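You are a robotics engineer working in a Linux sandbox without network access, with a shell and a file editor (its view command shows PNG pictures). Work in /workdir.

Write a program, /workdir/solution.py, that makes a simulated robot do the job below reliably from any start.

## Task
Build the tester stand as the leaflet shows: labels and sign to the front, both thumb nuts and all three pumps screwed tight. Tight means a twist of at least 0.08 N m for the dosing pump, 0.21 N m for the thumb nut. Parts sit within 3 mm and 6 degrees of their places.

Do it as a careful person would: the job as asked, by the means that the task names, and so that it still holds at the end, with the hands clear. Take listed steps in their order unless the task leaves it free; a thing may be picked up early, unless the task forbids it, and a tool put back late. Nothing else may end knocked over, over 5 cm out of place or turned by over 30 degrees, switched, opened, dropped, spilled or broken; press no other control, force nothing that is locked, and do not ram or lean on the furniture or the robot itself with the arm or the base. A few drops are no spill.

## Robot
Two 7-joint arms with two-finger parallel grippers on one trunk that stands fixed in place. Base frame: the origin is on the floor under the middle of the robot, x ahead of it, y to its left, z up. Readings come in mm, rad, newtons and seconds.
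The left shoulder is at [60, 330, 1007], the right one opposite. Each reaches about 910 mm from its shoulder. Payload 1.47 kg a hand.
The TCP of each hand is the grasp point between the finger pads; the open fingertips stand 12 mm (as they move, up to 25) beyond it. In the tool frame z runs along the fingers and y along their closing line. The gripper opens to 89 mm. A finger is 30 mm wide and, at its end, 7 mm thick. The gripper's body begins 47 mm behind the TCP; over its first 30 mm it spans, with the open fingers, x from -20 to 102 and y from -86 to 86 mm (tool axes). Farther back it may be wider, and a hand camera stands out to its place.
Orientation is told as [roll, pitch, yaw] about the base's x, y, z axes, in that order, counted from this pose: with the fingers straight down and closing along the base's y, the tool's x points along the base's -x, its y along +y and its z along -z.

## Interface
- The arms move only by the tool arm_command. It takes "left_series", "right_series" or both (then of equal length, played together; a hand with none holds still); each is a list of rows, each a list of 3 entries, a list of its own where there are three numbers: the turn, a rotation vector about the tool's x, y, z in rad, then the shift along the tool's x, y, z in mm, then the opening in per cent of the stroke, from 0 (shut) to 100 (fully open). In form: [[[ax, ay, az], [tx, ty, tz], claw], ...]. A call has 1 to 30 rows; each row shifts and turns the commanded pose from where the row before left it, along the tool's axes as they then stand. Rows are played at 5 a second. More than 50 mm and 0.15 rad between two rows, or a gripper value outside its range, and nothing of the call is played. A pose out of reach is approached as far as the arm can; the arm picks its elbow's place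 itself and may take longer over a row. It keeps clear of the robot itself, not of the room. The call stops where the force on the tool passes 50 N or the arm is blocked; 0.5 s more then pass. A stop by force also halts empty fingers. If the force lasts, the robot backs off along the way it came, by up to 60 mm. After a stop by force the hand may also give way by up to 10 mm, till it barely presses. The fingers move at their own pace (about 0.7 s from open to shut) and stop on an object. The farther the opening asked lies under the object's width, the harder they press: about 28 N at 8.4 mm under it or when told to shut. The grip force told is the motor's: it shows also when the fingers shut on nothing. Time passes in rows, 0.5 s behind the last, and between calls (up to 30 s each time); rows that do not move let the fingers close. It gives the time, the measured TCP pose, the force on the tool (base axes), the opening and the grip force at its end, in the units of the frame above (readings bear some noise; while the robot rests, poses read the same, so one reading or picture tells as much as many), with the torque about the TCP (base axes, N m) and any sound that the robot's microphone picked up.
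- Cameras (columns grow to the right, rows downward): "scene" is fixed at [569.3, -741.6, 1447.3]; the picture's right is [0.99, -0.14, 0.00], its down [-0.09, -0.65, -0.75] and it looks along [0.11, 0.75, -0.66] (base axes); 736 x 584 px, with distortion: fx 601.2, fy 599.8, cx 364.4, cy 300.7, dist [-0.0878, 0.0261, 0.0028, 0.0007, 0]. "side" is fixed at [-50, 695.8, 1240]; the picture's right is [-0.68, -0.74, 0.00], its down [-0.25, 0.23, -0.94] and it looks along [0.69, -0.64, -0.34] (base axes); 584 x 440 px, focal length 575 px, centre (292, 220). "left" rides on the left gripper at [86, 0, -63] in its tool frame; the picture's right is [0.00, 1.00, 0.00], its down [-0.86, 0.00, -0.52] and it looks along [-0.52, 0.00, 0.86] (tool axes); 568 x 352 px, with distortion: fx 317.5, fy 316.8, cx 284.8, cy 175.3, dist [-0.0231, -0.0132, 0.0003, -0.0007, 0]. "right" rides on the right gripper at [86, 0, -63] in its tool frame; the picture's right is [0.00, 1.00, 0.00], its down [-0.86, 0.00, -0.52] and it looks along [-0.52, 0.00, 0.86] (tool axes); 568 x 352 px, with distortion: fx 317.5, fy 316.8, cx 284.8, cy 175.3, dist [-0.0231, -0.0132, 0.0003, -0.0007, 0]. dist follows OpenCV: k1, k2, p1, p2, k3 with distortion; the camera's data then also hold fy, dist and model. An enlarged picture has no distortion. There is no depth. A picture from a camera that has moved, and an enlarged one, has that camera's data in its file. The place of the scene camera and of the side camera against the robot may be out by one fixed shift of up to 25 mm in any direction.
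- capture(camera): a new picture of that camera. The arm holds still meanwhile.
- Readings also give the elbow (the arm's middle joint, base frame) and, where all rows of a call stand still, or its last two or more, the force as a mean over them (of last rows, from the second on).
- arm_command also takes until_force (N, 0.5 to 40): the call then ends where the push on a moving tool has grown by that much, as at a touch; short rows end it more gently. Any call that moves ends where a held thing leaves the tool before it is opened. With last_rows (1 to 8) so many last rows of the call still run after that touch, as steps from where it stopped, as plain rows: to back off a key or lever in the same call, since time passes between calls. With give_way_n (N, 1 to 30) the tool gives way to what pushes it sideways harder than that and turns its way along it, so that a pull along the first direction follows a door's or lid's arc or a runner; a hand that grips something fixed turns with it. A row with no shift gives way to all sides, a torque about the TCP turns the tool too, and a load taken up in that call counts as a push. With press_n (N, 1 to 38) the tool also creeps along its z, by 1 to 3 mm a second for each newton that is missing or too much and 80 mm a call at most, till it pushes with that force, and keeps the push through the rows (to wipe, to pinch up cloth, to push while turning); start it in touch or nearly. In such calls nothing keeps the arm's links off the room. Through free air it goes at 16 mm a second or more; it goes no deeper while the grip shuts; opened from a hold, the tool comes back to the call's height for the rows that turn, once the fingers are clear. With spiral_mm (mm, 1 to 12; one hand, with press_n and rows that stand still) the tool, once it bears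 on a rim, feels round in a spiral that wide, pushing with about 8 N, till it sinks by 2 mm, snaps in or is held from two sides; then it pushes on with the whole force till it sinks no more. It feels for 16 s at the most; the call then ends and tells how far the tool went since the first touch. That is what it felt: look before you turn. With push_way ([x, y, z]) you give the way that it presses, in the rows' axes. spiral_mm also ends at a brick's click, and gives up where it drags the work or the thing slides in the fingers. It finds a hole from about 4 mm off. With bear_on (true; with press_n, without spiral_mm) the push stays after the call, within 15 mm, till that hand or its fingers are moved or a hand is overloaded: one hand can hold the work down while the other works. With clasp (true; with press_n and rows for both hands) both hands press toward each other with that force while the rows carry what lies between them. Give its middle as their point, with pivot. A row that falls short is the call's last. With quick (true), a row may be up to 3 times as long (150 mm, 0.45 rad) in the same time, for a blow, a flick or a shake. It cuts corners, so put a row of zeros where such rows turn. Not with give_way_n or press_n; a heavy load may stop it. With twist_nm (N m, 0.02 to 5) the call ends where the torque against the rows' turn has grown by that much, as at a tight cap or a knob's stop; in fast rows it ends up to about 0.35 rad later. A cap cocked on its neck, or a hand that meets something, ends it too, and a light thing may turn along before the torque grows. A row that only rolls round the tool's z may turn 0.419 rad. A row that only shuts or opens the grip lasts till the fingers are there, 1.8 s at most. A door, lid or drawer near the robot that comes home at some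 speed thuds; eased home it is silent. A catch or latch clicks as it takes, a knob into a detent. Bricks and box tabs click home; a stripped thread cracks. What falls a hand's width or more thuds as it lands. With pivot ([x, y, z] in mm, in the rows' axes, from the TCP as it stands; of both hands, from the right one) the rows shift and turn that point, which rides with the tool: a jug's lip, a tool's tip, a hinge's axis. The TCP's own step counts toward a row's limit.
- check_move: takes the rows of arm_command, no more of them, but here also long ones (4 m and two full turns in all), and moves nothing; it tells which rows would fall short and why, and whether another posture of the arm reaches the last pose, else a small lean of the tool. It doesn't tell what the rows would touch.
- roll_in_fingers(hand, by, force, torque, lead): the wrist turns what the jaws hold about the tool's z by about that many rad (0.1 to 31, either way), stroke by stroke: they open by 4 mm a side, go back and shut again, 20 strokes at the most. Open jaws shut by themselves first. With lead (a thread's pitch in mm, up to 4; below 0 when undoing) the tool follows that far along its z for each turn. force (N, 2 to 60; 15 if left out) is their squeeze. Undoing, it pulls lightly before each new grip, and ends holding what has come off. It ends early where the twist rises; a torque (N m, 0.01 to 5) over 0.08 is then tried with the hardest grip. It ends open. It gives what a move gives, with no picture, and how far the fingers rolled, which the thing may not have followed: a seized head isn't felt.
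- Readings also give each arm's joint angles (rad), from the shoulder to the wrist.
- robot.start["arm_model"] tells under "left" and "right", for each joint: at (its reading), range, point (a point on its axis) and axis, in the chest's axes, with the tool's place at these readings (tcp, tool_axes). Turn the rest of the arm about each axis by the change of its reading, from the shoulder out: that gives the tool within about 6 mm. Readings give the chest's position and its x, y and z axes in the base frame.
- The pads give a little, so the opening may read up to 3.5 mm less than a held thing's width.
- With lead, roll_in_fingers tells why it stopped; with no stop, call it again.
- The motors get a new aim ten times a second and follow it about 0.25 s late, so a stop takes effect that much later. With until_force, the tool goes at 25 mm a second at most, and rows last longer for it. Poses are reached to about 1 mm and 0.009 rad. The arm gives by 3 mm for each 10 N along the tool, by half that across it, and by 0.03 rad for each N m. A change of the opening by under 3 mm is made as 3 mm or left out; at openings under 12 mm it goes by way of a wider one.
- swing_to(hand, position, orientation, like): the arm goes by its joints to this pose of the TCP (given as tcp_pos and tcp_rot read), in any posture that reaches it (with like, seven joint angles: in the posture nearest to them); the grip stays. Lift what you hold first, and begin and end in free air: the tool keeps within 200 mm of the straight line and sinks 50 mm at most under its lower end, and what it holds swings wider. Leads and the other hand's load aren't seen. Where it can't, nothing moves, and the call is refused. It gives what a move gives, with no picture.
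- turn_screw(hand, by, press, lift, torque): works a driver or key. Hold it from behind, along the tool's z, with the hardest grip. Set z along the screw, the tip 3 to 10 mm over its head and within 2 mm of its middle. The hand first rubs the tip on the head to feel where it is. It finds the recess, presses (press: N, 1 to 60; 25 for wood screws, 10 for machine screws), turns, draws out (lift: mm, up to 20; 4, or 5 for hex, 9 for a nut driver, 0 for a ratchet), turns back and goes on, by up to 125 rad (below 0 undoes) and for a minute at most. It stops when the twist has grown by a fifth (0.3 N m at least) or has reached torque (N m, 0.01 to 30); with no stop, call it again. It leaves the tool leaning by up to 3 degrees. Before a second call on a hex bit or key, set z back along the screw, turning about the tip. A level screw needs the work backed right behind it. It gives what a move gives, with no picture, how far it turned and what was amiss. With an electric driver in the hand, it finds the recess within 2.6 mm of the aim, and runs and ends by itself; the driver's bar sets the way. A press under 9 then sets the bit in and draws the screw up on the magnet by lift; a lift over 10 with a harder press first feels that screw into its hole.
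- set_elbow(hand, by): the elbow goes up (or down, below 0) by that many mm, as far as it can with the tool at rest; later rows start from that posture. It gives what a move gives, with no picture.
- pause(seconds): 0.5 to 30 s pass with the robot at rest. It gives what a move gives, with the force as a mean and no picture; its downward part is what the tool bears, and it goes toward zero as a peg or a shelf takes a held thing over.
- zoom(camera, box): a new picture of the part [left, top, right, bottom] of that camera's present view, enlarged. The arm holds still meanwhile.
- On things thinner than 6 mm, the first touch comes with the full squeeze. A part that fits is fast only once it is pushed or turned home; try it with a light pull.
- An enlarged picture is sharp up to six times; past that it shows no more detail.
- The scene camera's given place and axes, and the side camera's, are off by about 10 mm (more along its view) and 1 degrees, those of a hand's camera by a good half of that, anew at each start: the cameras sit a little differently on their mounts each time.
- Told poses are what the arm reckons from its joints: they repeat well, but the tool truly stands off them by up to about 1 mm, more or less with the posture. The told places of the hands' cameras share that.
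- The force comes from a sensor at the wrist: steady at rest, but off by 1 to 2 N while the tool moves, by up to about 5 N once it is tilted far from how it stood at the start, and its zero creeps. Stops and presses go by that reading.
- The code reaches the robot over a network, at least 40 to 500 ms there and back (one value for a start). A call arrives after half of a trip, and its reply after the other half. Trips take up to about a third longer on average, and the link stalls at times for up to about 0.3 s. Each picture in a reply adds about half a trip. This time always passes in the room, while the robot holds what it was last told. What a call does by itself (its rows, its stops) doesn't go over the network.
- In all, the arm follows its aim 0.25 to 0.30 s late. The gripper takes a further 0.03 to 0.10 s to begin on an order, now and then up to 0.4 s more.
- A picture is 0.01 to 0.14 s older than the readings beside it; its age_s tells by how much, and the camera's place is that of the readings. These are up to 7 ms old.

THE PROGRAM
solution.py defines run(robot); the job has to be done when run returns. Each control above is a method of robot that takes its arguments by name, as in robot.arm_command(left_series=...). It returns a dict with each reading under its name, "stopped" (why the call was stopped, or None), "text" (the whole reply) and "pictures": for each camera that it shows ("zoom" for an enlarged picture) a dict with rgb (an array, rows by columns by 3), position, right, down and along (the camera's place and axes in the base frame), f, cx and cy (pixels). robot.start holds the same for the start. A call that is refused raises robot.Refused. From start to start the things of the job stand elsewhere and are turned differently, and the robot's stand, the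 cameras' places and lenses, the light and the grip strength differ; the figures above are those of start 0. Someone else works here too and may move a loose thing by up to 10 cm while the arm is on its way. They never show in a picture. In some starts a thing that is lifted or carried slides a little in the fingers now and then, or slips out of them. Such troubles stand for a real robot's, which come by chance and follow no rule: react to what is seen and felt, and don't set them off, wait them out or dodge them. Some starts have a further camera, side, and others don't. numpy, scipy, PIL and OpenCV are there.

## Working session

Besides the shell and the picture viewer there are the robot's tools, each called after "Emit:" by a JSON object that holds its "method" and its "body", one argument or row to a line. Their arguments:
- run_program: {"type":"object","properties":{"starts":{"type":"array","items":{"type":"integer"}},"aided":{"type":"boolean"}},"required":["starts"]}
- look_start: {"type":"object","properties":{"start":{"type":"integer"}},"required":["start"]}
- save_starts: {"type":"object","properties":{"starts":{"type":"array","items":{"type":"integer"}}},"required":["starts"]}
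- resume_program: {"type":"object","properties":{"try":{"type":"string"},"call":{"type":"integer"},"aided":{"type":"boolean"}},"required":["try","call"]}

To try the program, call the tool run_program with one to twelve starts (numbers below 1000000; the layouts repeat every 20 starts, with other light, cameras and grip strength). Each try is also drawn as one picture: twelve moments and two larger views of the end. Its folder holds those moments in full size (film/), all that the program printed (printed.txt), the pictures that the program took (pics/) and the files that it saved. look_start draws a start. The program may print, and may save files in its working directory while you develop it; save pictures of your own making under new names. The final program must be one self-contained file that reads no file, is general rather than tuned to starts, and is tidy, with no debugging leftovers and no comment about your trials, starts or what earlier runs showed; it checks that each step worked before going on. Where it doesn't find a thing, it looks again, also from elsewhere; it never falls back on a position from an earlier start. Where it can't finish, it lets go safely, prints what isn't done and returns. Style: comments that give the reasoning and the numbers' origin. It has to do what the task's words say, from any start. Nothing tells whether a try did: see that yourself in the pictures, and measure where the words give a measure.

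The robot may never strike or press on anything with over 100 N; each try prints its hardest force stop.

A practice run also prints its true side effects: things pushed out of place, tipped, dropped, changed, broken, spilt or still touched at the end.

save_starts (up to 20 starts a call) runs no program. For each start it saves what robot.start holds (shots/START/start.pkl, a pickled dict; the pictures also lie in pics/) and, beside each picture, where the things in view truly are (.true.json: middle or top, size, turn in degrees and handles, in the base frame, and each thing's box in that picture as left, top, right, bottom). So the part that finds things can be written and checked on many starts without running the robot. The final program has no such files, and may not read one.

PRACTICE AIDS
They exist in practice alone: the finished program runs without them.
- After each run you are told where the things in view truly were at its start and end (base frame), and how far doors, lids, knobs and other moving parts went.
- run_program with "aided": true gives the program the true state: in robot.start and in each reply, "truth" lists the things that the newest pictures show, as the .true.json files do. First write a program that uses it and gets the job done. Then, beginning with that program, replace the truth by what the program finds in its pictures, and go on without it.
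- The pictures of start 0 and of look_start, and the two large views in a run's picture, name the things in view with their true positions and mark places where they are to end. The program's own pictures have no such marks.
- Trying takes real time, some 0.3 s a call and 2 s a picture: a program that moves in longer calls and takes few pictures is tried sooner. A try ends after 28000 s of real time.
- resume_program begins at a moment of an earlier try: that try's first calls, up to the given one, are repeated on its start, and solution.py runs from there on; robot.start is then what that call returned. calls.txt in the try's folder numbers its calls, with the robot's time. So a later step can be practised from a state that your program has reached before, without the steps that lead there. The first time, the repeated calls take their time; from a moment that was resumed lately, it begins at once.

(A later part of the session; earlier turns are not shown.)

Emit:
{"method": "run_program", "body": {
  "starts": [132,133,134,135,136,137,138,139]
}}

```text
start 132: the program ran to its end; ended at 1379 s after 562 calls; force stops 0; side effects: none; picture: runs/063_start132/film.png
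truly, at the start (base frame, mm): tester bottle middle [564.0, 304.0, 792.0], turned -64.0 degrees; tester bottle middle [574.0, 433.0, 792.0], turned -112.0 degrees; tester bottle middle [596.0, 191.0, 792.0], turned -102.0 degrees; locking plate middle [685.0, 330.0, 758.0], turned -90.0 degrees; drip tray middle [681.0, -312.0, 749.0], turned -92.0 degrees; tester sign middle [770.0, 290.0, 841.0], turned -90.0 degrees; dosing pump middle [748.0, -230.0, 812.0], turned -90.0 degrees; dosing pump middle [748.0, -300.0, 812.0], turned -90.0 degrees; dosing pump middle [748.0, -370.0, 812.0], turned -90.0 degrees; thumb nut middle [565.0, -232.0, 748.0], turned -117.0 degrees; thumb nut middle [524.0, -281.0, 748.0], turned -88.0 degrees
truly, at the end (base frame, mm): tester bottle middle [710.0, 72.0, 806.0], turned -92.0 degrees; tester bottle middle [710.0, 0.0, 806.0], turned -91.0 degrees; tester bottle middle [710.0, -72.0, 806.0], turned -92.0 degrees; locking plate middle [711.0, -2.0, 839.0], turned -90.0 degrees; drip tray middle [659.0, -1.0, 763.0], turned -90.0 degrees; tester sign middle [757.0, 0.0, 849.0], turned -90.0 degrees; dosing pump middle [703.0, 72.0, 827.0], turned -92.0 degrees; dosing pump middle [703.0, 0.0, 827.0], turned -92.0 degrees; dosing pump middle [703.0, -72.0, 827.0], turned -92.0 degrees; thumb nut middle [710.0, 126.0, 850.0], turned -126.0 degrees; thumb nut middle [710.0, -126.0, 850.0], turned -119.0 degrees
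[34] HARNESS drip tray slide 2 turn -0
[55] HARNESS orange bottle slide 12 turn 16
[60] trouble: the orange bottle has slid in the fingers
[79] HARNESS yellow bottle slide 11 turn 0
[96] HARNESS green bottle slide 12 turn 20
[101] trouble: the green bottle has slid in the fingers
[122] HARNESS locking plate slide 2 turn -0
[202] HARNESS thumb nut slide 5 turn -12
[283] HARNESS dosing pump slide 7 turn -3
[288] trouble: the dosing pump has slid in the fingers
[299] trouble: the dosing pump stopped 82.2 mm above its seat
[561] The stand is built.
calls 562 shots 83 wall 1470

start 133: the program ran to its end; ended at 2533 s after 1039 calls; force stops 0; side effects: none; picture: runs/063_start133/film.png
truly, at the start (base frame, mm): tester bottle middle [556.0, 307.0, 792.0], turned -67.0 degrees; tester bottle middle [563.0, 403.0, 792.0], turned -116.0 degrees; tester bottle middle [558.0, 123.0, 792.0], turned -114.0 degrees; locking plate middle [685.0, 330.0, 758.0], turned -90.0 degrees; drip tray middle [652.0, -301.0, 749.0], turned -88.0 degrees; tester sign middle [770.0, 290.0, 841.0], turned -90.0 degrees; dosing pump middle [748.0, -230.0, 812.0], turned -90.0 degrees; dosing pump middle [748.0, -300.0, 812.0], turned -90.0 degrees; dosing pump middle [748.0, -370.0, 812.0], turned -90.0 degrees; thumb nut middle [576.0, -226.0, 748.0], turned -114.0 degrees; thumb nut middle [531.0, -307.0, 748.0], turned -97.0 degrees
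truly, at the end (base frame, mm): tester bottle middle [710.0, 72.0, 806.0], turned -92.0 degrees; tester bottle middle [710.0, 0.0, 806.0], turned -91.0 degrees; tester bottle middle [710.0, -72.0, 806.0], turned -92.0 degrees; locking plate middle [710.0, -1.0, 839.0], turned -90.0 degrees; drip tray middle [659.0, 0.0, 763.0], turned -90.0 degrees; tester sign middle [759.0, 0.0, 849.0], turned -90.0 degrees; dosing pump middle [703.0, 72.0, 827.0], turned -92.0 degrees; dosing pump middle [703.0, 0.0, 827.0], turned -92.0 degrees; dosing pump middle [703.0, -72.0, 827.0], turned -94.0 degrees; thumb nut middle [710.0, 126.0, 850.0], turned -127.0 degrees; thumb nut middle [710.0, -126.0, 850.0], turned -127.0 degrees
[34] HARNESS drip tray slide 5 turn 0
[454] HARNESS dosing pump slide 6 turn -0
[595] trouble: the fingers met something above the dosing pump
[651] trouble: the fingers met something above the dosing pump
[710] trouble: the fingers met something above the dosing pump
[918] trouble: the sign is not in its seat
[932] trouble: the sign is not in its seat
[946] trouble: the sign is not in its seat
[961] trouble: the sign is not in its seat
[975] trouble: the sign is not in its seat
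[989] trouble: the sign is not in its seat
[1004] trouble: the sign is not in its seat
[1018] trouble: the sign is not in its seat
[1038] The stand is built.
calls 1039 shots 156 wall 2512

start 134: the program ran to its end; ended at 1189 s after 503 calls; force stops 0; side effects: none; picture: runs/063_start134/film.png
truly, at the start (base frame, mm): tester bottle middle [592.0, 315.0, 792.0], turned -90.0 degrees; tester bottle middle [554.0, 395.0, 792.0], turned -131.0 degrees; tester bottle middle [561.0, 223.0, 792.0], turned -71.0 degrees; locking plate middle [685.0, 330.0, 758.0], turned -90.0 degrees; drip tray middle [653.0, -332.0, 749.0], turned -94.0 degrees; tester sign middle [770.0, 290.0, 841.0], turned -90.0 degrees; dosing pump middle [748.0, -230.0, 812.0], turned -90.0 degrees; dosing pump middle [748.0, -300.0, 812.0], turned -90.0 degrees; dosing pump middle [748.0, -370.0, 812.0], turned -90.0 degrees; thumb nut middle [589.0, -239.0, 748.0], turned -58.0 degrees; thumb nut middle [538.0, -299.0, 748.0], turned -91.0 degrees; tester stand base middle [700.0, 0.0, 801.0], turned -90.0 degrees
truly, at the end (base frame, mm): tester bottle middle [710.0, 72.0, 806.0], turned -91.0 degrees; tester bottle middle [710.0, 0.0, 806.0], turned -91.0 degrees; tester bottle middle [710.0, -72.0, 806.0], turned -92.0 degrees; locking plate middle [710.0, 0.0, 839.0], turned -90.0 degrees; drip tray middle [659.0, 0.0, 763.0], turned -90.0 degrees; tester sign middle [757.0, 0.0, 849.0], turned -90.0 degrees; dosing pump middle [703.0, 72.0, 827.0], turned -92.0 degrees; dosing pump middle [703.0, 0.0, 827.0], turned -92.0 degrees; dosing pump middle [703.0, -72.0, 827.0], turned -92.0 degrees; thumb nut middle [710.0, 126.0, 850.0], turned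 -80.0 degrees; thumb nut middle [710.0, -126.0, 850.0], turned -120.0 degrees
[34] HARNESS drip tray slide 5 turn 4
[57] HARNESS orange bottle slide 15 turn -0
[62] trouble: the orange bottle has slid in the fingers
[118] HARNESS locking plate slide 4 turn -0
[502] The stand is built.
calls 503 shots 68 wall 1289

start 135: the program ran to its end; ended at 2692 s after 758 calls; force stops 0; side effects: none; picture: runs/063_start135/film.png
truly, at the start (base frame, mm): tester bottle middle [586.0, 317.0, 792.0], turned -107.0 degrees; tester bottle middle [552.0, 394.0, 792.0], turned -83.0 degrees; tester bottle middle [563.0, 150.0, 792.0], turned -84.0 degrees; locking plate middle [685.0, 330.0, 758.0], turned -90.0 degrees; drip tray middle [678.0, -286.0, 749.0], turned -92.0 degrees; tester sign middle [770.0, 290.0, 841.0], turned -90.0 degrees; dosing pump middle [748.0, -230.0, 812.0], turned -90.0 degrees; dosing pump middle [748.0, -300.0, 812.0], turned -90.0 degrees; dosing pump middle [748.0, -370.0, 812.0], turned -90.0 degrees; thumb nut middle [532.0, -169.0, 748.0], turned -125.0 degrees; thumb nut middle [598.0, -239.0, 748.0], turned -72.0 degrees; tester stand base middle [700.0, 0.0, 801.0], turned -90.0 degrees
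truly, at the end (base frame, mm): tester bottle middle [710.0, 72.0, 806.0], turned -90.0 degrees; tester bottle middle [710.0, 0.0, 806.0], turned -91.0 degrees; tester bottle middle [710.0, -72.0, 806.0], turned -92.0 degrees; locking plate middle [710.0, -1.0, 839.0], turned -90.0 degrees; drip tray middle [658.0, -1.0, 763.0], turned -90.0 degrees; tester sign middle [772.0, 290.0, 841.0], turned -90.0 degrees; dosing pump middle [154.0, -168.0, 73.0], turned -46.0 degrees; dosing pump middle [703.0, 0.0, 827.0], turned -92.0 degrees; dosing pump middle [703.0, -72.0, 827.0], turned -91.0 degrees; thumb nut middle [710.0, 126.0, 850.0], turned -130.0 degrees; thumb nut middle [710.0, -126.0, 850.0], turned -81.0 degrees
[31] HARNESS drip tray slide 5 turn 1
[68] HARNESS yellow bottle slide 13 turn 14
[73] trouble: the yellow bottle has slid in the fingers
[92] HARNESS green bottle slide 7 turn -0
[111] HARNESS locking plate slide 2 turn -0
[190] HARNESS thumb nut slide 4 turn 0
[191] trouble: the left hand stopped: stopped in row 7 (left hand): the held thing left the tool; the commanded pose
[296] HARNESS dosing pump slide 5 turn 2
[423] trouble: the fingers met something above the dosing pump
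[495] HARNESS dosing pump slide 4 turn 5
[562] HARNESS dosing pump slide 6 turn 0
[567] trouble: the dosing pump has slid in the fingers
[576] trouble: no hand can bring the dosing pump from where it is to its place
[585] trouble: no hand can bring the dosing pump from where it is to its place
[591] trouble: no hand can bring the dosing pump from where it is to its place
[601] trouble: no hand can bring the dosing pump from where it is to its place
[654] trouble: no hand can bring the dosing pump from where it is to its place
[686] trouble: no hand can bring the dosing pump from where it is to its place
[695] trouble: no hand can bring the dosing pump from where it is to its place
[741] trouble: no hand can bring the dosing pump from where it is to its place
[756] trouble: no hand can bring the dosing pump from where it is to its place
[757] Given up: the dosing pump could not be fitted. Not done: dosing pump, sign.
calls 758 shots 144 wall 3520

start 136: the program ran to its end; ended at 1471 s after 641 calls; force stops 0; side effects: none; picture: runs/063_start136/film.png
truly, at the start (base frame, mm): tester bottle middle [578.0, 288.0, 792.0], turned -100.0 degrees; tester bottle middle [595.0, 357.0, 792.0], turned -98.0 degrees; tester bottle middle [583.0, 154.0, 792.0], turned -88.0 degrees; locking plate middle [685.0, 330.0, 758.0], turned -90.0 degrees; drip tray middle [680.0, -269.0, 749.0], turned -89.0 degrees; tester sign middle [770.0, 290.0, 841.0], turned -90.0 degrees; dosing pump middle [748.0, -230.0, 812.0], turned -90.0 degrees; dosing pump middle [748.0, -300.0, 812.0], turned -90.0 degrees; dosing pump middle [748.0, -370.0, 812.0], turned -90.0 degrees; thumb nut middle [541.0, -176.0, 748.0], turned -105.0 degrees; thumb nut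 middle [581.0, -315.0, 748.0], turned -68.0 degrees; tester stand base middle [700.0, 0.0, 801.0], turned -90.0 degrees
truly, at the end (base frame, mm): tester bottle middle [709.0, 70.0, 806.0], turned -91.0 degrees; tester bottle middle [708.0, -2.0, 806.0], turned -92.0 degrees; tester bottle middle [706.0, -74.0, 806.0], turned -93.0 degrees; locking plate middle [708.0, -3.0, 839.0], turned -91.0 degrees; drip tray middle [657.0, 0.0, 763.0], turned -91.0 degrees; tester sign middle [772.0, 290.0, 841.0], turned -90.0 degrees; dosing pump middle [750.0, -230.0, 812.0], turned -91.0 degrees; dosing pump middle [701.0, -2.0, 827.0], turned -90.0 degrees; dosing pump middle [699.0, -74.0, 827.0], turned -91.0 degrees; thumb nut middle [710.0, 124.0, 850.0], turned -128.0 degrees; thumb nut middle [705.0, -128.0, 850.0], turned -100.0 degrees
[31] HARNESS drip tray slide 2 turn -0
[48] HARNESS orange bottle slide 13 turn 0
[53] trouble: the orange bottle has slid in the fingers
[77] HARNESS yellow bottle slide 14 turn 0
[82] trouble: the yellow bottle has slid in the fingers
[102] HARNESS green bottle slide 13 turn 26
[107] trouble: the green bottle has slid in the fingers
[281] HARNESS dosing pump slide 4 turn 1
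[290] trouble: the dosing pump stopped 3.5 mm above its seat
[352] HARNESS dosing pump slide 5 turn -0
[617] HARNESS dosing pump slide 4 turn -7
[627] trouble: the dosing pump stopped 66.6 mm above its seat
[633] trouble: the dosing pump has slid in the fingers
[634] trouble: the dosing pump can't be put down as it is held
[634] trouble: the dosing pump can't be put down as it is held
[634] trouble: the dosing pump can't be put down as it is held
[634] trouble: the dosing pump can't be put down as it is held
[634] trouble: the dosing pump can't be put down as it is held
[634] trouble: the dosing pump can't be put down as it is held
[634] trouble: the dosing pump can't be put down as it is held
[634] trouble: the dosing pump can't be put down as it is held
[634] Given up: the dosing pump could not be fitted. Not done: dosing pump, sign.
calls 641 shots 77 wall 1864

start 137: the program ran to its end; ended at 1655 s after 522 calls; force stops 0; side effects: ts pump0 on the floor; picture: runs/063_start137/film.png
truly, at the start (base frame, mm): tester bottle middle [595.0, 301.0, 792.0], turned -98.0 degrees; tester bottle middle [594.0, 372.0, 792.0], turned -114.0 degrees; tester bottle middle [558.0, 213.0, 792.0], turned -78.0 degrees; locking plate middle [685.0, 330.0, 758.0], turned -90.0 degrees; drip tray middle [620.0, -292.0, 749.0], turned -93.0 degrees; tester sign middle [770.0, 290.0, 841.0], turned -90.0 degrees; dosing pump middle [748.0, -230.0, 812.0], turned -90.0 degrees; dosing pump middle [748.0, -300.0, 812.0], turned -90.0 degrees; dosing pump middle [748.0, -370.0, 812.0], turned -90.0 degrees; thumb nut middle [541.0, -251.0, 748.0], turned -91.0 degrees; thumb nut middle [555.0, -326.0, 748.0], turned -90.0 degrees
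truly, at the end (base frame, mm): tester bottle middle [710.0, 71.0, 806.0], turned -90.0 degrees; tester bottle middle [710.0, 0.0, 806.0], turned -91.0 degrees; tester bottle middle [710.0, -72.0, 806.0], turned -92.0 degrees; locking plate middle [710.0, 0.0, 839.0], turned -90.0 degrees; drip tray middle [660.0, 0.0, 763.0], turned -90.0 degrees; tester sign middle [772.0, 290.0, 841.0], turned -90.0 degrees; dosing pump middle [214.0, 182.0, 13.0], turned 50.0 degrees; dosing pump middle [703.0, 0.0, 827.0], turned -91.0 degrees; dosing pump middle [703.0, -72.0, 827.0], turned -92.0 degrees; thumb nut middle [710.0, 126.0, 850.0], turned -117.0 degrees; thumb nut middle [710.0, -126.0, 850.0], turned 178.0 degrees
[31] HARNESS drip tray slide 5 turn 0
[38] trouble: the drip tray stopped 5.3 mm above its seat
[59] HARNESS orange bottle slide 12 turn 13
[64] trouble: the orange bottle has slid in the fingers
[86] HARNESS yellow bottle slide 18 turn 0
[91] trouble: the yellow bottle has slid in the fingers
[110] trouble: the left hand stopped: stopped in row 7 (left hand): the held thing left the tool; the commanded pose
[171] HARNESS thumb nut slide 7 turn 12
[235] HARNESS thumb nut slide 3 turn -1
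[317] HARNESS dosing pump slide 4 turn 0
[381] HARNESS dosing pump slide 8 turn -1
[445] HARNESS dosing pump slide 4 turn -5
[450] trouble: the dosing pump has slid in the fingers
[451] trouble: the dosing pump can't be put down as it is held
[460] trouble: no hand can bring the dosing pump from where it is to its place
[469] trouble: no hand can bring the dosing pump from where it is to its place
[478] trouble: no hand can bring the dosing pump from where it is to its place
[483] trouble: no hand can bring the dosing pump from where it is to its place
[491] trouble: no hand can bring the dosing pump from where it is to its place
[502] trouble: no hand can bring the dosing pump from where it is to its place
[514] trouble: no hand can bring the dosing pump from where it is to its place
[520] trouble: no hand can bring the dosing pump from where it is to its place
[521] Given up: the dosing pump could not be fitted. Not done: dosing pump, sign.
calls 522 shots 91 wall 2027

start 138: the program ran to its end; ended at 1225 s after 551 calls; force stops 0; side effects: none; picture: runs/063_start138/film.png
truly, at the start (base frame, mm): tester bottle middle [576.0, 302.0, 792.0], turned -68.0 degrees; tester bottle middle [596.0, 429.0, 792.0], turned -122.0 degrees; tester bottle middle [544.0, 205.0, 792.0], turned -102.0 degrees; locking plate middle [685.0, 330.0, 758.0], turned -90.0 degrees; drip tray middle [676.0, -307.0, 749.0], turned -82.0 degrees; tester sign middle [770.0, 290.0, 841.0], turned -90.0 degrees; dosing pump middle [748.0, -230.0, 812.0], turned -90.0 degrees; dosing pump middle [748.0, -300.0, 812.0], turned -90.0 degrees; dosing pump middle [748.0, -370.0, 812.0], turned -90.0 degrees; thumb nut middle [580.0, -207.0, 748.0], turned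 -108.0 degrees; thumb nut middle [555.0, -351.0, 748.0], turned -68.0 degrees
truly, at the end (base frame, mm): tester bottle middle [710.0, 72.0, 806.0], turned -92.0 degrees; tester bottle middle [710.0, -1.0, 806.0], turned -92.0 degrees; tester bottle middle [710.0, -72.0, 806.0], turned -92.0 degrees; locking plate middle [710.0, -2.0, 839.0], turned -90.0 degrees; drip tray middle [659.0, 0.0, 763.0], turned -90.0 degrees; tester sign middle [757.0, -1.0, 849.0], turned -90.0 degrees; dosing pump middle [703.0, 71.0, 827.0], turned -90.0 degrees; dosing pump middle [703.0, -1.0, 827.0], turned -87.0 degrees; dosing pump middle [703.0, -72.0, 827.0], turned -92.0 degrees; thumb nut middle [710.0, 126.0, 850.0], turned -141.0 degrees; thumb nut middle [709.0, -126.0, 850.0], turned -81.0 degrees
[34] HARNESS drip tray slide 4 turn -8
[39] trouble: the drip tray has slid in the fingers
[78] HARNESS yellow bottle slide 14 turn 0
[83] trouble: the yellow bottle has slid in the fingers
[121] HARNESS locking plate slide 3 turn 3
[341] HARNESS dosing pump slide 3 turn 4
[404] HARNESS dosing pump slide 5 turn 0
[510] trouble: the sign is not in its seat
[550] The stand is built.
calls 551 shots 83 wall 1368

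start 139: the program ran to its end; ended at 1635 s after 459 calls; force stops 0; side effects: none; picture: runs/063_start139/film.png
truly, at the start (base frame, mm): tester bottle middle [609.0, 311.0, 792.0], turned -79.0 degrees; tester bottle middle [599.0, 441.0, 792.0], turned -114.0 degrees; tester bottle middle [590.0, 154.0, 792.0], turned -82.0 degrees; locking plate middle [685.0, 330.0, 758.0], turned -90.0 degrees; drip tray middle [662.0, -338.0, 749.0], turned -93.0 degrees; tester sign middle [770.0, 290.0, 841.0], turned -90.0 degrees; dosing pump middle [748.0, -230.0, 812.0], turned -90.0 degrees; dosing pump middle [748.0, -300.0, 812.0], turned -90.0 degrees; dosing pump middle [748.0, -370.0, 812.0], turned -90.0 degrees; thumb nut middle [558.0, -125.0, 748.0], turned -60.0 degrees; thumb nut middle [575.0, -294.0, 748.0], turned -75.0 degrees
truly, at the end (base frame, mm): tester bottle middle [725.0, 74.0, 806.0], turned -94.0 degrees; tester bottle middle [720.0, 2.0, 806.0], turned -94.0 degrees; tester bottle middle [716.0, -70.0, 806.0], turned -94.0 degrees; locking plate middle [763.0, -7.0, 775.0], turned -94.0 degrees; drip tray middle [670.0, 6.0, 763.0], turned -94.0 degrees; tester sign middle [772.0, 290.0, 841.0], turned -90.0 degrees; dosing pump middle [748.0, -230.0, 812.0], turned -90.0 degrees; dosing pump middle [748.0, -300.0, 812.0], turned -90.0 degrees; dosing pump middle [748.0, -370.0, 812.0], turned -90.0 degrees; thumb nut middle [558.0, -125.0, 748.0], turned -60.0 degrees; thumb nut middle [575.0, -294.0, 748.0], turned -75.0 degrees
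[54] HARNESS orange bottle slide 9 turn 2
[110] HARNESS locking plate slide 3 turn -12
[115] trouble: the locking plate has slid in the fingers
[124] trouble: no hand can bring the locking plate from where it is to its place
[216] trouble: the locking plate is not where it was
[233] trouble: the fingers shut to 38.9 mm on the locking plate
[248] trouble: the locking plate is not where it was
[371] trouble: the locking plate is not where it was
[399] trouble: the fingers met something above the locking plate
[417] trouble: no hand can bring the locking plate from where it is to its place
[446] trouble: the fingers shut to 35.1 mm on the locking plate
[458] trouble: no hand can bring the locking plate from where it is to its place
[458] Given up: the locking plate could not be fitted. Not done: locking plate, thumb nut, thumb nut, dosing pump, d
calls 459 shots 148 wall 1563
```

```bash
cd /workdir; ls; wc src/*; cat src/g_job.py
```

```text
dev
pics
runs
shots
solution.py
src
start0
    98    310   2465 src/a_geom.py
   391   2529  19153 src/b_vision.py
   288   2130  13868 src/c_parts.py
   208   1331  10456 src/d_arm.py
   308   2350  17584 src/e_find.py
   277   1885  15467 src/f_scene.py
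   574   3668  30526 src/g_job.py
  2144  14203 109519 total


# --------------------------------------------------------------------------------------------
# The job
# --------------------------------------------------------------------------------------------

TRIES = 10
FIT = 2.2               # mm by which the opening may miss a held part's width; a nut's corners make 1.6
SHORT = 3.0             # mm by which a part may miss its seat: the task's limit
APPROACH = 70.0         # height above a grip at which the tips clear the part and the camera has it in the middle


class Job(Scene):
    def __init__(self, robot):
        super().__init__(robot)
        self.flaws = []         # what is amiss but doesn't hold up the later steps

    # Choosing hand and grip

    def room(self, part, hand, grip, place):
        """The gap (mm) that a hand has when it comes down to this grip with the part at `place`.

        It is 0 if the arm can't get there or can't lift the part out of its seat.
        """
        tool, foot = place @ grip, grip.inv(part.foot)
        if tool.R[2, 2] > -0.4:     # not from above
            return 0.0
        if not (hand.manages(tool, part.play, foot) and hand.manages(tool.up(part.depth + 5), 3.5, foot)):
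            return 0.0
        return self.clearances(hand, [tool.drawn(h) for h in (0, 25, 50)], part.opening, part, loaded=False).min()

    def spots(self, part):
        """Poses in which a part can be put aside: on its fixture, or where the bench's front has most room."""
        others, body = [t for t in self.things() if t is not part], surface(part.solids, 8.0)
        points = at_height(grid((20, 20), (460, 20)) + vec(FRONT + 70, 0), self.bench)
        merits = np.min([t.distance(points + 10 * EZ) for t in others], 0).clip(0, 100)
        merits -= 0.05 * np.linalg.norm(points - part.place().p, axis=1)
        spots = [part.home @ Pose(R=rz(yaw)) for yaw in (0, 180)] if part is self.plate else []
        for _ in range(4):
            point = points[merits.argmax()]
            merits[np.linalg.norm(points - point, axis=1) < 110] = -np.inf
            for rest in part.rests:
                for yaw in range(0, 360, 45):
                    spot = Pose(point, rz(yaw)) @ rest.shifted(-rest(part.middle) * vec(1, 1, 0))
                    if spot(body)[:, 0].min() > FRONT + 15 and min(t.distance(spot(body)).min() for t in others) > 15:
                        spots.append(spot)
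        return spots

    def plan(self, part, goals):
        """The next move on the shortest way to one of the goals: a hand, a grip, and the goal or a spot on the way; or None."""
        start = part.place()
        hands = sorted(self.hands, key=lambda h: np.linalg.norm(h.shoulder - start.p))
        usual, odd = ([(hand, grip) for grip in grips for hand in hands if part.failures[hand, grip] < 2] for grips in part.holds)
        room = functools.lru_cache(maxsize=None)(lambda hold, place: self.room(part, *hold, place))

        def choices():
            """The ways to hold it where it is, in groups from the best to the worst."""
            if part.holder in self.hands:
                yield [(part.holder, part.pose.inv)]
                return
            for holds in (usual, odd):
                for gap in (5.0, 1.5, 0.8):
                    yield [hold for hold in holds if room(hold, start) > gap]

        places, spots = goals, None
        while places:
            for holds in choices():
                for place in places:
                    for hold in holds:
                        if room(hold, place) > 0.8:
                            return *hold, place
            onward = [hold for hold in usual + odd if any(room(hold, place) > 0.8 for place in places)]
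            spots = self.spots(part) if spots is None else [spot for spot in spots if spot not in places]
            places = [spot for spot in spots if any(room(hold, spot) > 1.5 for hold in onward)]
        return None

    def drag_plan(self, part):
        """A hand, its pose with the shut fingers on top of the part, and a free way of 50 mm toward the most room."""
        others, body = [t for t in self.things() if t is not part], part.place()(part.body)
        centre = body.mean(0)
        top = vec(*centre[:2], body[np.linalg.norm((body - centre)[:, :2], axis=1) < 12, 2].max())

        def gaps(points):
            return np.min([t.distance(points) for t in others], 0)

        ways = [rz(yaw) @ EX * 50 for yaw in range(0, 360, 15)]
        ways.sort(key=lambda way: -gaps(at_height((body + way)[:, :2], self.bench + 8)).clip(None, 40).mean())
        for way in ways:
            if (centre + way)[0] > FRONT + 45 and gaps(body + 2 * EZ + np.linspace(0.2, 1, 9)[:, None, None] * way).min() > -0.5:
                for lean, yaw, hand in itertools.product((0, -20, 20, -40), range(0, 360, 45), self.hands):
                    tool = Pose(top, hand_axes(yaw, lean)) @ Pose((0, 0, -tip_reach(0)))
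                    poses = [tool.up(40)] + [tool.shifted(share * way) for share in np.linspace(0, 1, 5)]
                    if all(map(hand.reaches, poses)) and self.clearances(hand, poses, 0, part).min() > 2:
                        return hand, tool, way
        raise Trouble("no hand can bring the %s from where it is to its place" % part.name)

    def drag(self, part):
        """Draw a part out of a place that is too tight for the fingers. The pads grip it better than the bench does."""
        part.failures.clear()
        if part.holder in self.hands:
            raise Trouble("the %s can't be put down as it is held" % part.name)
        try:
            hand, tool, way = self.drag_plan(part)
            note("drag", hand.name, tool, way)
            hand.opening = 0.0
            self.travel(hand, tool.up(40))
            if hand.feel(tool.up(-6)):
                hand.go(hand.pose.shifted(way), step=5.0, press_n=5.0, push_way=(hand.pose.R.T @ -EZ).tolist())
            hand.move(hand.pose.up(APPROACH), step=20.0)
        finally:
            part.lost = True

    def fetch(self, part, seats, above=0.0):
        """Get the part into a hand that can take it to a seat, setting it down on the way if need be. Gives that seat."""
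        goals = [self.base.pose @ seat.up(above) for seat in seats]
        for _ in range(5):
            if part.lost:
                self.locate(part)
            move = self.plan(part, goals)
            if move is None:
                self.drag(part)
                continue
            hand, grip, place = move
            note("plan", part.name, hand.name, "grip", grip, "tool", part.place() @ grip, "to", place, place @ grip)
            if part.holder is not hand:
                try:
                    self.pick(part, hand, grip)
                except Trouble:
                    part.failures[hand, grip] += 1
                    raise
            if place in goals:
                return seats[goals.index(place)]
            self.set_down(part, place)
        raise Trouble("the %s does not get any nearer to its place" % part.name)

    # Taking up and setting down

    def pick(self, part, hand, grip):
        part.holder, part.pose = None, part.place()
        hand.opening = STROKE       # out of the camera's way
        self.travel(hand, (part.pose @ grip).drawn(APPROACH))
        # It may have been moved since it was last seen.
        turns = np.linspace(-18, 18, 13) if part.period or part.pose.tilt > 45 else (0,)
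        shots, others = [hand.look()], self.things()
        if not recognised(shots, part, others, self.bench, home_in(shots, part, part.pose, turns, others, span=4.5)):
            part.lost = True
            raise Trouble("the %s is not where it was" % part.name)
        tool = part.pose @ grip
        hand.set_opening(part.opening)
        hand.move(tool.drawn(APPROACH - 15))
        if hand.feel(tool):
            part.lost = True
            raise Trouble("the fingers met something above the %s" % part.name)
        self.take_hold(hand, part, grip)
        if hand.feel(tool.up(part.depth + 8), 12.0):        # the stand would move at 15 N
            self.let_go(part, None, part.place())
            raise Trouble("the %s does not come free" % part.name)

    def take_hold(self, hand, part, grip):
        hand.idle = hand.moment[2]
        hand.set_opening(part.width - 12)       # 8.4 mm under the width gives the full squeeze
        if abs(hand.width - part.width) > FIT:
            part.lost = True
            raise Trouble("the fingers shut to %.1f mm on the %s" % (hand.width, part.name))
        hand.load, part.holder, part.pose = part, hand, grip.inv

    def align(self, shots):
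        """Fit the stand to the first shot and the others to the stand: each arm errs by up to 1 mm with its posture."""
        def fitted():
            frees = [Free(self.base, "pose", (1.5, 1.5, 0.5, 0, 0, 0.4))]
            frees += [Free(shot, "tool", (1.5, 1.5, 1.5, 0.2, 0.2, 0.2)) for shot in shots[1:]]
            return agreement(fit([(shot, thing) for shot in shots for thing in self.stand()], frees, self.things(), (4, 2, 2)))

        if not shots:
            raise Trouble("no hand gets to where it sees the stand")
        if fitted() > SURE:
            return
        # It is loose on the bench and may have been pushed, by up to 10 cm.
        near, kept = fitted(), self.base.pose
        turned = [Pose(kept.p, rz(yaw) @ kept.R) for yaw in np.linspace(-30, 30, 21)]
        search(shots, self.base, turned, grid((105, 3), (105, 3), (0, 1)), self.things(), blur=2.5)
        home_in(shots, self.base, self.base.pose, np.linspace(-2, 2, 5), self.things(), span=4.5)
        if fitted() < max(near + 0.1, SURE):
            self.base.pose = kept
            if near < 0.8 * SURE:
                raise Trouble("the stand can't be made out")

    def sight(self, part, closely):
        """Measure how a held part sits in the fingers, against the stand.

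        The pads fix all but its slide and its turn between them. Its own hand's picture tells little of
        depth, so in doubt the other hand looks too, and the part is searched for in case it has slid far.
        """
        hand, held, others = part.holder, part.pose, self.things()
        shots, spread = [hand.look()], (2, 0.2, 1.5, 0, part.sway, 0)
        self.align(shots)
        if not closely and refine(shots, part, others, spread, (8, 4, 2, 2)) > 0.75:
            return
        part.pose = held
        for yaw, slope, distance in ((20, 60, 290), (20, 72, 340), (50, 50, 340), (50, 35, 400)):
            if len(shots) == 1:
                shots += self.view(part.place()(part.middle) - EZ * part.depth / 2, yaw * hand.side, slope, distance)
        self.park(self.other(hand))
        self.align(shots)
        spread = (2, 0.3, 2, 0.2, max(part.sway, 1.0), 0.2)
        best, kept = refine(shots, part, others, spread, (5, 3, 2, 2)), part.pose
        # A little first, then as far as the pads, 36 mm long, can keep it. The wider search has to fit clearly better.
        for stages in (((14, 12, 1.5),), ((48, 36, 3.0), (4, 4.5, 1.5))):
            part.pose = held
            for angle, slide, step in stages:
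                leans = [Pose(R=ry(lean)) @ part.pose for lean in grid((angle, step * 4 / 3))[:, 0]]
                search(shots, part, leans, grid((slide, step), (0, 1), (slide, step)), others, blur=0.85 * step)
            share = refine(shots, part, others, spread)
            if share > best + 0.08 and recognised(shots, part, others, self.bench, share):
                best, kept = share, part.pose
        part.pose = kept
        if best < SURE:
            part.pose, part.misses = held, part.misses + 1
            raise Trouble("the %s does not look as it should in the fingers" % part.name)
        if np.linalg.norm(kept(part.corners) - held(part.corners), axis=1).max() > 12:      # the way has to be planned anew
            raise Trouble("the %s has slid in the fingers" % part.name)

    def let_go(self, part, holder, pose, rise=APPROACH):
        hand = part.holder
        hand.set_opening(part.opening)
        hand.load, part.holder, part.pose = None, holder, pose
        if rise:
            hand.move(hand.pose.drawn(rise), step=20.0)

    def set_down(self, part, spot):
        """Stand a held part on a spot. It may tip or roll when it is let go, so it has to be looked for afterwards."""
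        tool = spot @ part.pose.inv
        self.travel(part.holder, tool.up(25 + part.depth * (spot is part.home)))
        part.holder.feel(tool.up(-5))
        self.let_go(part, None, spot)
        part.lost = True

    def put_aside(self, part):
        """Put a held part back into its fixture, or else wherever there is room."""
        spots = [part.home] * (part.fixture > 0) + self.spots(part)
        self.set_down(part, max(spots, key=lambda spot: min(self.room(part, part.holder, part.pose.inv, spot), 1.5)))

    def height(self, part, seat):
        """How far a held part's foot is above where it is when the part sits in a seat."""
        return (part.place()(part.foot) - (self.base.pose @ seat)(part.foot))[2]

    def lower(self, part, seat, tool):
        """Bring a held part down into a seat, the tool toward this pose, and make sure that it has got there."""
        hand = part.holder
        hand.feel(tool)
        if self.height(part, seat) > part.rim / 2:      # it bears on a rim: the seats have 1 mm of play at most
            note("spiral", part.name, round(self.height(part, seat), 1))
            hand.press(6.0, spiral_mm=3.0)
        short = self.height(part, seat)
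        note("short", part.name, round(short, 1))
        if short > part.rim / 2:
            part.misses += 1
            raise Trouble("the %s stopped %.1f mm above its seat" % (part.name, short))

    def insert(self, part, seats, above=0.0):
        """Fetch a part and lower it into one of the seats, or onto a thread that takes `above` it. Gives the seat."""
        if part.holder in self.hands and part.misses % 3 == 2:      # a new grip may do what this one has twice failed in
            part.misses += 1
            self.put_aside(part)
        seat = self.fetch(part, seats, above)
        hand = part.holder

        def tool(height):
            return (self.base.pose @ seat @ part.pose.inv).up(above + height)

        self.travel(hand, tool(part.depth + 30))        # high enough for a part that has slid down in the fingers
        self.sight(part, closely=part.misses > 0)
        hand.settle(tool(part.depth + 3))
        self.lower(part, seat.up(above), tool(-3))
        return seat

    def recover(self, part):
        """After trouble: bring the hands up into free air, and note whether the part is still held."""
< truncated lines 295-310 >
...e)
                self.recover(part)
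        raise Hopeless("the %s could not be fitted" % part.name)

    def put_in(self, part, seats):
        seat = self.insert(part, seats)
        self.let_go(part, self.base, seat)
        self.check(part)

    def check(self, part):
        """Look at a part that has been let go, in doubt from more sides. It has to be where it was put."""
        seat, shots = part.pose, []
        for yaw in (0, 40, -40):
            shots += self.view(part.place()(part.middle), yaw, 55, 260)
            self.align(shots)
            others, spread = self.things(), (1.5, 1.5, 3, 2, part.play, 4 * (part.period > 0))
            part.lost = not recognised(shots, part, others, self.bench, refine(shots, part, others, spread, (5, 3, 2)))
            seen, part.pose = part.place(), seat
            off = np.linalg.norm((seen(part.middle) - part.place()(part.middle))[:2])
            rise = (seen(part.corners) - part.place()(part.corners))[:, 2].max()
            note("check", part.name, part.lost, round(off, 1), round(rise, 1), part.place().inv @ seen)
            if not part.lost and max(off, rise) < SHORT:
                break
        else:
            part.holder, part.pose = None, seen
            raise Trouble("the %s is not in its seat" % part.name)
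        if isinstance(part, Bottle):
            part.holder, part.pose = None, part.place()
            self.read_label(part, shots)
            if abs(wrap(part.pose.yaw - self.base.pose.yaw)) > 45:
                raise Trouble("the label of the %s is not to the front" % part.name)
            part.holder, part.pose = self.base, seat

    # Screwing

    def arc(self, hand, part, tool):
        """The widest span of the last joint (from, to) over which the open hand can turn round a part."""
        rolls = np.linspace(-ROLL_LIMIT + 3, ROLL_LIMIT - 3, 34)
        poses = [hand.eased(Pose(tool.p, rz(roll - hand.roll(tool)) @ tool.R)) for roll in rolls]
        free = np.r_[False, self.clearances(hand, poses, part.opening, part, loaded=False) > 1.0, False]
        changes = np.flatnonzero(np.diff(free)).reshape(-1, 2)
        if not len(changes):
            raise Trouble("there is no room to turn the %s" % part.name)
        first, end = max(changes, key=lambda c: c[1] - c[0])
        return rolls[first + (first > 0)], rolls[end - 1 - (end < len(rolls))]

    def take_straight(self, hand, part, seat, roll):
        """Take a part that sits on its thread along its axis, the last joint as near under `roll` as the part allows."""
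        thread = part.thread

        def tool():
            any_way = Pose((self.base.pose @ seat).p) @ part.grip((0, 0, thread.tips), part.place().yaw + thread.facet)
            back = thread.symmetry * math.floor((roll - hand.roll(any_way)) / thread.symmetry)
            return Pose(any_way.p, rz(back) @ any_way.R)

        hand.opening = part.opening
        if np.linalg.norm((hand.pose(hand.foot()) - tool().p)[:2]) < 5 and hand.pose.tilt < 5:
            hand.twist(hand.roll(hand.pose) - hand.roll(tool()), 23.0)
        else:
            self.travel(hand, tool().up(APPROACH))
            self.align([hand.look()])
        if thread.lift:
            hand.move(tool().up(thread.lift - 5))
            if hand.feel(tool()):
                raise Trouble("the fingers met something above the %s" % part.name)
        else:
            hand.move(tool())
        self.take_hold(hand, part, part.place().inv @ hand.pose)

    def screwing_hand(self, part, seat):
        tool = Pose((self.base.pose @ seat).p) @ part.grip((0, 0, part.thread.tips), 180)
        hand = min(self.hands, key=lambda h: (h.load is not part, h.stretch(tool) + 3 * (h in self.parked)))
        return hand, *self.arc(hand, part, tool)

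    def nozzle(self, pump):
        """Measure the yaw of a pump on its bottle, from the nozzle's side: end on, it is black against black."""
        put = pump.pose
        for side in sorted((1, -1), key=lambda s: s * put.p[1]):
            shots = self.view(pump.place()((0, 0, 34)), put.yaw + 75 * side, 45, 180)
            if shots:
                self.align(shots)
                share = home_in(shots, pump, put, np.arange(-180, 180, 4), self.things(), span=1.5)
                yaw, pump.pose = pump.pose.yaw, put
                note("nozzle", round(yaw, 1), round(share, 2))
                if share > SURE:
                    pump.pose = Pose(put.p, rz(yaw))
                    return yaw
        raise Trouble("the nozzle of the %s can't be made out" % pump.name)

    def leave_on_thread(self, part, seat, height, rise):
        self.let_go(part, self.base, Pose(seat.up(height).p, rz(part.place().yaw - self.base.pose.yaw)), rise)

    def face_front(self, pump, seat):
        """Turn a loose pump on its neck till the nozzle points to the front: it comes tight after two full turns."""
        thread, (hand, low, high) = pump.thread, self.screwing_hand(pump, seat)
        for _ in range(4):
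            yaw = self.nozzle(pump) - 1.5       # tightening takes it that much farther
            if abs(yaw) < 3:
                return
            self.take_straight(hand, pump, seat, min((yaw + thread.symmetry) / 2, high))
            down, roll = hand.pose, hand.roll(hand.pose)
            fast = hand.feel(down.up(4), 6.0)       # lifted, or its thread would take while it is turned
            if not fast:
                hand.twist(np.clip(yaw, roll - high, roll - low), thread.pace)
            self.lower(pump, seat.up(thread.start), Pose(down.p, hand.pose.R))
            self.leave_on_thread(pump, seat, thread.start, APPROACH)
            if fast:
                return

    def unscrew(self, pump, seat):
        """Undo a pump, and an eighth of a turn more, so that it rests loose on its neck."""
        thread, (hand, low, high) = pump.thread, self.screwing_hand(pump, seat)
        left = thread.length + 45
        while left > 1:
            self.take_straight(hand, pump, seat, low + thread.symmetry)
            stroke = min(left, thread.span, high - hand.roll(hand.pose))
            hand.twist(-stroke, thread.pace, press_n=2.0)       # the light push makes the hand follow it up
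            left -= stroke
            self.leave_on_thread(pump, seat, thread.start * max(1 - left / thread.length, 0), thread.lift)

    def stroke(self, hand, thread, end, first):
        """Turn a held part till the last joint is at `end`, pressing lightly. True once it is tight."""
        wait = 4 * first        # the thread takes only under a push, which has to build up
        while hand.roll(hand.pose) > end + 5:
            stopped = hand.twist(hand.roll(hand.pose) - end, thread.pace, wait, press_n=4.0, twist_nm=thread.snug)
            wait = 0
            if stopped and "torque grew" not in stopped:
                raise Trouble("the %s hand stopped: %s" % (hand.name, stopped))
            if stopped:
                # The stop may be a jolt. A tight thread keeps up its torque through further small steps.
                torques = [0.0, 0.0]
                while len(torques) < 10 and torques[-2] < thread.tight and hand.roll(hand.pose) > end - 3:
                    hand.twist(2.3, 2.3)
                    torques = sorted(torques + [hand.moment[2] - hand.idle])
                if torques[-2] > thread.enough:
                    return True
        return False

    def screw(self, part, seat):
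        """Screw a part tight that sits on its thread, held or not, and let go of it."""
        thread, (hand, low, high) = part.thread, self.screwing_hand(part, seat)
        turned = 0.0
        while turned < 1.6 * thread.length:
            if not hand.load:
                self.take_straight(hand, part, seat, high + 2)
            before, tight = hand.roll(hand.pose), False
            try:
                if not turned:
                    hand.press(4.0)
                tight = self.stroke(hand, thread, max(low, before - thread.span), first=not turned)
            finally:        # whatever happens, the hand must not rise with it: it would lift the stand
                turned += before - hand.roll(hand.pose)
                rest = 0.0 if tight else thread.start * max(1 - turned / thread.length, 0)
                note("stroke", part.name, self.base.pose.inv @ part.place(), round(turned), tight)
                self.leave_on_thread(part, seat, rest, APPROACH if tight else thread.lift)
            if tight:
                note("TIGHT", part.name, "turned", round(turned), "yaw", round(part.pose.yaw))
                return self.check(part)
        part.holder, part.pose, part.lost = None, part.place(), True        # it can't be on its thread: look how it lies
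        raise Trouble("the %s does not come tight" % part.name)

    def fit_nut(self, nut, seats):
        if nut.holder is not self.base:     # else an earlier try got it onto its thread
            seat = self.insert(nut, seats, nut.thread.start)
            if nut.pose.tilt > 1.5:         # it has to be taken straight to be turned
                self.let_go(nut, self.base, seat.up(nut.thread.start))
        if nut.holder is self.base:
            self.check(nut)
        self.screw(nut, seats[0])

    def fit_pump(self, pump, seats):
        if pump.holder is not self.base:
            seat = self.insert(pump, seats, pump.thread.start)
            self.let_go(pump, self.base, seat.up(pump.thread.start))
        self.check(pump)
        for tries_left in reversed(range(6)):
            self.face_front(pump, seats[0])
            self.screw(pump, seats[0])
            if abs(self.nozzle(pump)) < 5:      # the task's 6 degrees, less the measure's error
                return
            if tries_left:      # its thread took late
                self.unscrew(pump, seats[0])
        self.flaws.append("a pump's nozzle points %.0f degrees off the front" % abs(pump.pose.yaw))

    # The sign

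    def slot_in(self, sign, seat):
        """The slot is only 0.6 mm wider and longer than the sign, so a corner goes in first and finds the end."""
        self.fetch(sign, [seat])
        hand = sign.holder

        def tool(x, y, height, lean):
            """With the corner this far from its place, and the bottom edge rising from it by `lean` degrees."""
            corner = Pose(sign.foot)
            return self.base.pose @ seat @ corner @ Pose((x, y, height), rx(lean)) @ corner.inv @ sign.pose.inv

        self.travel(hand, tool(0, 4, 32, 3))
        self.sight(sign, closely=True)
        for x in (0, 1.5, -1.5, 3, -3):
            hand.move(tool(x, 4, 20, 3), step=10.0)
            if not hand.feel(tool(x, 4, 11, 3), 3.0):
                break
        else:
            raise Trouble("the corner of the sign does not find the slot")
        hand.move(tool(x, -1, 11, 3), step=2.0)
        hand.feel(tool(0, -1, -3, 1), 3.0)
        short = self.height(sign, seat)
        note("short", sign.name, x, round(short, 1))
        if short > SHORT:
            raise Trouble("the sign stopped %.1f mm above its seat" % short)
        self.let_go(sign, self.base, seat)

    def set_upright(self, sign, seat):
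        """Nudge the sign upright. Where its foot has slid across the slot's play, it leans with its middle 5 mm off.

        A finger brings it to just short of upright, from where it sinks against the other wall. That may
        jolt its foot across again, so it is measured after each nudge.
        """
        sign.holder, sign.pose, gap = self.base, seat, 14.0      # leaning, its top is 10 mm off
        astride = self.base.pose @ seat @ sign.grip((0, 37, 171), 90, -50)
        hand = min(self.hands, key=lambda h: h.stretch(astride))
        hand.opening = 2 * gap + sign.width
        self.travel(hand, astride.up(40))
        hand.move(astride, step=10.0)
        for short in (1.0, 1.5, 0.5, 0.0, 2.0, -0.5) * 3:       # varied by the arm's error
            hand.play([hand.pose] * 10)
            leans = [seat @ Pose(R=ry(lean)) for lean in np.linspace(-3.5, 3.5, 29)]
            share = search([hand.look()], sign, leans, grid((0, 1), (1.5, 1.5), (1.5, 1.5)), self.things())
            off, sign.pose = sign.pose(sign.middle)[0] - seat.p[0], seat
            note("lean", round(off, 1), round(share, 2))
            if abs(off) < SHORT - 1.2:      # the measure is good to about a millimetre
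                break
            way = self.base.pose.R[:, 0] * -np.sign(off)
            hand.move(astride.shifted(way * (gap - short)), step=1.0)
            hand.move(astride, step=3.0)
        hand.move(astride.up(APPROACH), step=20.0)

    def fit_sign(self, sign, seat):
        if sign.lost or np.linalg.norm(sign.place().p - (self.base.pose @ seat).p) > 2 * SHORT or sign.holder in self.hands:
            self.slot_in(sign, seat)
        self.set_upright(sign, seat)
        self.check(sign)

    def steps(self):
        """The leaflet's steps in their order: the part, what is done with it, and where."""
        yield self.tray, self.put_in, [Pose((RECESS, 0, FLOOR), rz(yaw)) for yaw in (0, 180)]
        # The nearest bottle first, so that none is carried over another.
        for colour in sorted(POCKETS, key=lambda c: np.linalg.norm(self.bottles[c].pose.p - self.base.pose.p)):
            yield self.bottles[colour], self.put_in, [Pose((ROW, POCKETS[colour], FLOOR))]
        yield self.plate, self.put_in, [Pose((ROW, 0, SHOULDER), rz(yaw)) for yaw in (0, 180)]
        yaws = sorted(range(-180, 180, 30), key=abs)
        for nut, y in zip(sorted(self.nuts, key=lambda n: n.place().p[1]), STUDS):
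            yield nut, self.fit_nut, [Pose((ROW, y, SHOULDER + 5), rz(yaw)) for yaw in yaws]
        for pump, y in zip(sorted(self.pumps, key=lambda p: p.place().p[1]), sorted(POCKETS.values())):
            yield pump, self.fit_pump, [Pose((ROW, y, FLOOR + NECK_TOP - 11), rz(yaw)) for yaw in yaws]
        yield self.sign, self.fit_sign, Pose((SLOT, 0, FLOOR))

    def withdraw(self):
        """Put aside what a hand still holds, and take both hands out of the way."""
        for hand in sorted(self.hands, key=lambda h: not h.load):
            try:
                if hand.load:
                    self.put_aside(hand.load)
                self.park(hand)
            except (Trouble, hand.robot.Refused) as trouble:
                print("the %s hand is not out of the way: %s" % (hand.name, trouble))


def run(robot):
    job, steps = Job(robot), None
    try:
        job.survey()
        steps = list(job.steps())
        while steps:
            job.persist(*steps[0])
            steps.pop(0)
        print("All parts are in, but %s." % "; ".join(job.flaws) if job.flaws else "The stand is built.")
    except (Trouble, Hopeless, robot.Refused) as trouble:
        # Later steps build on earlier ones, so none is taken out of turn.
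        print("Given up: %s. Not done: %s." % (trouble, ", ".join(step[0].name for step in steps) if steps else "every step"))
    job.withdraw()
```

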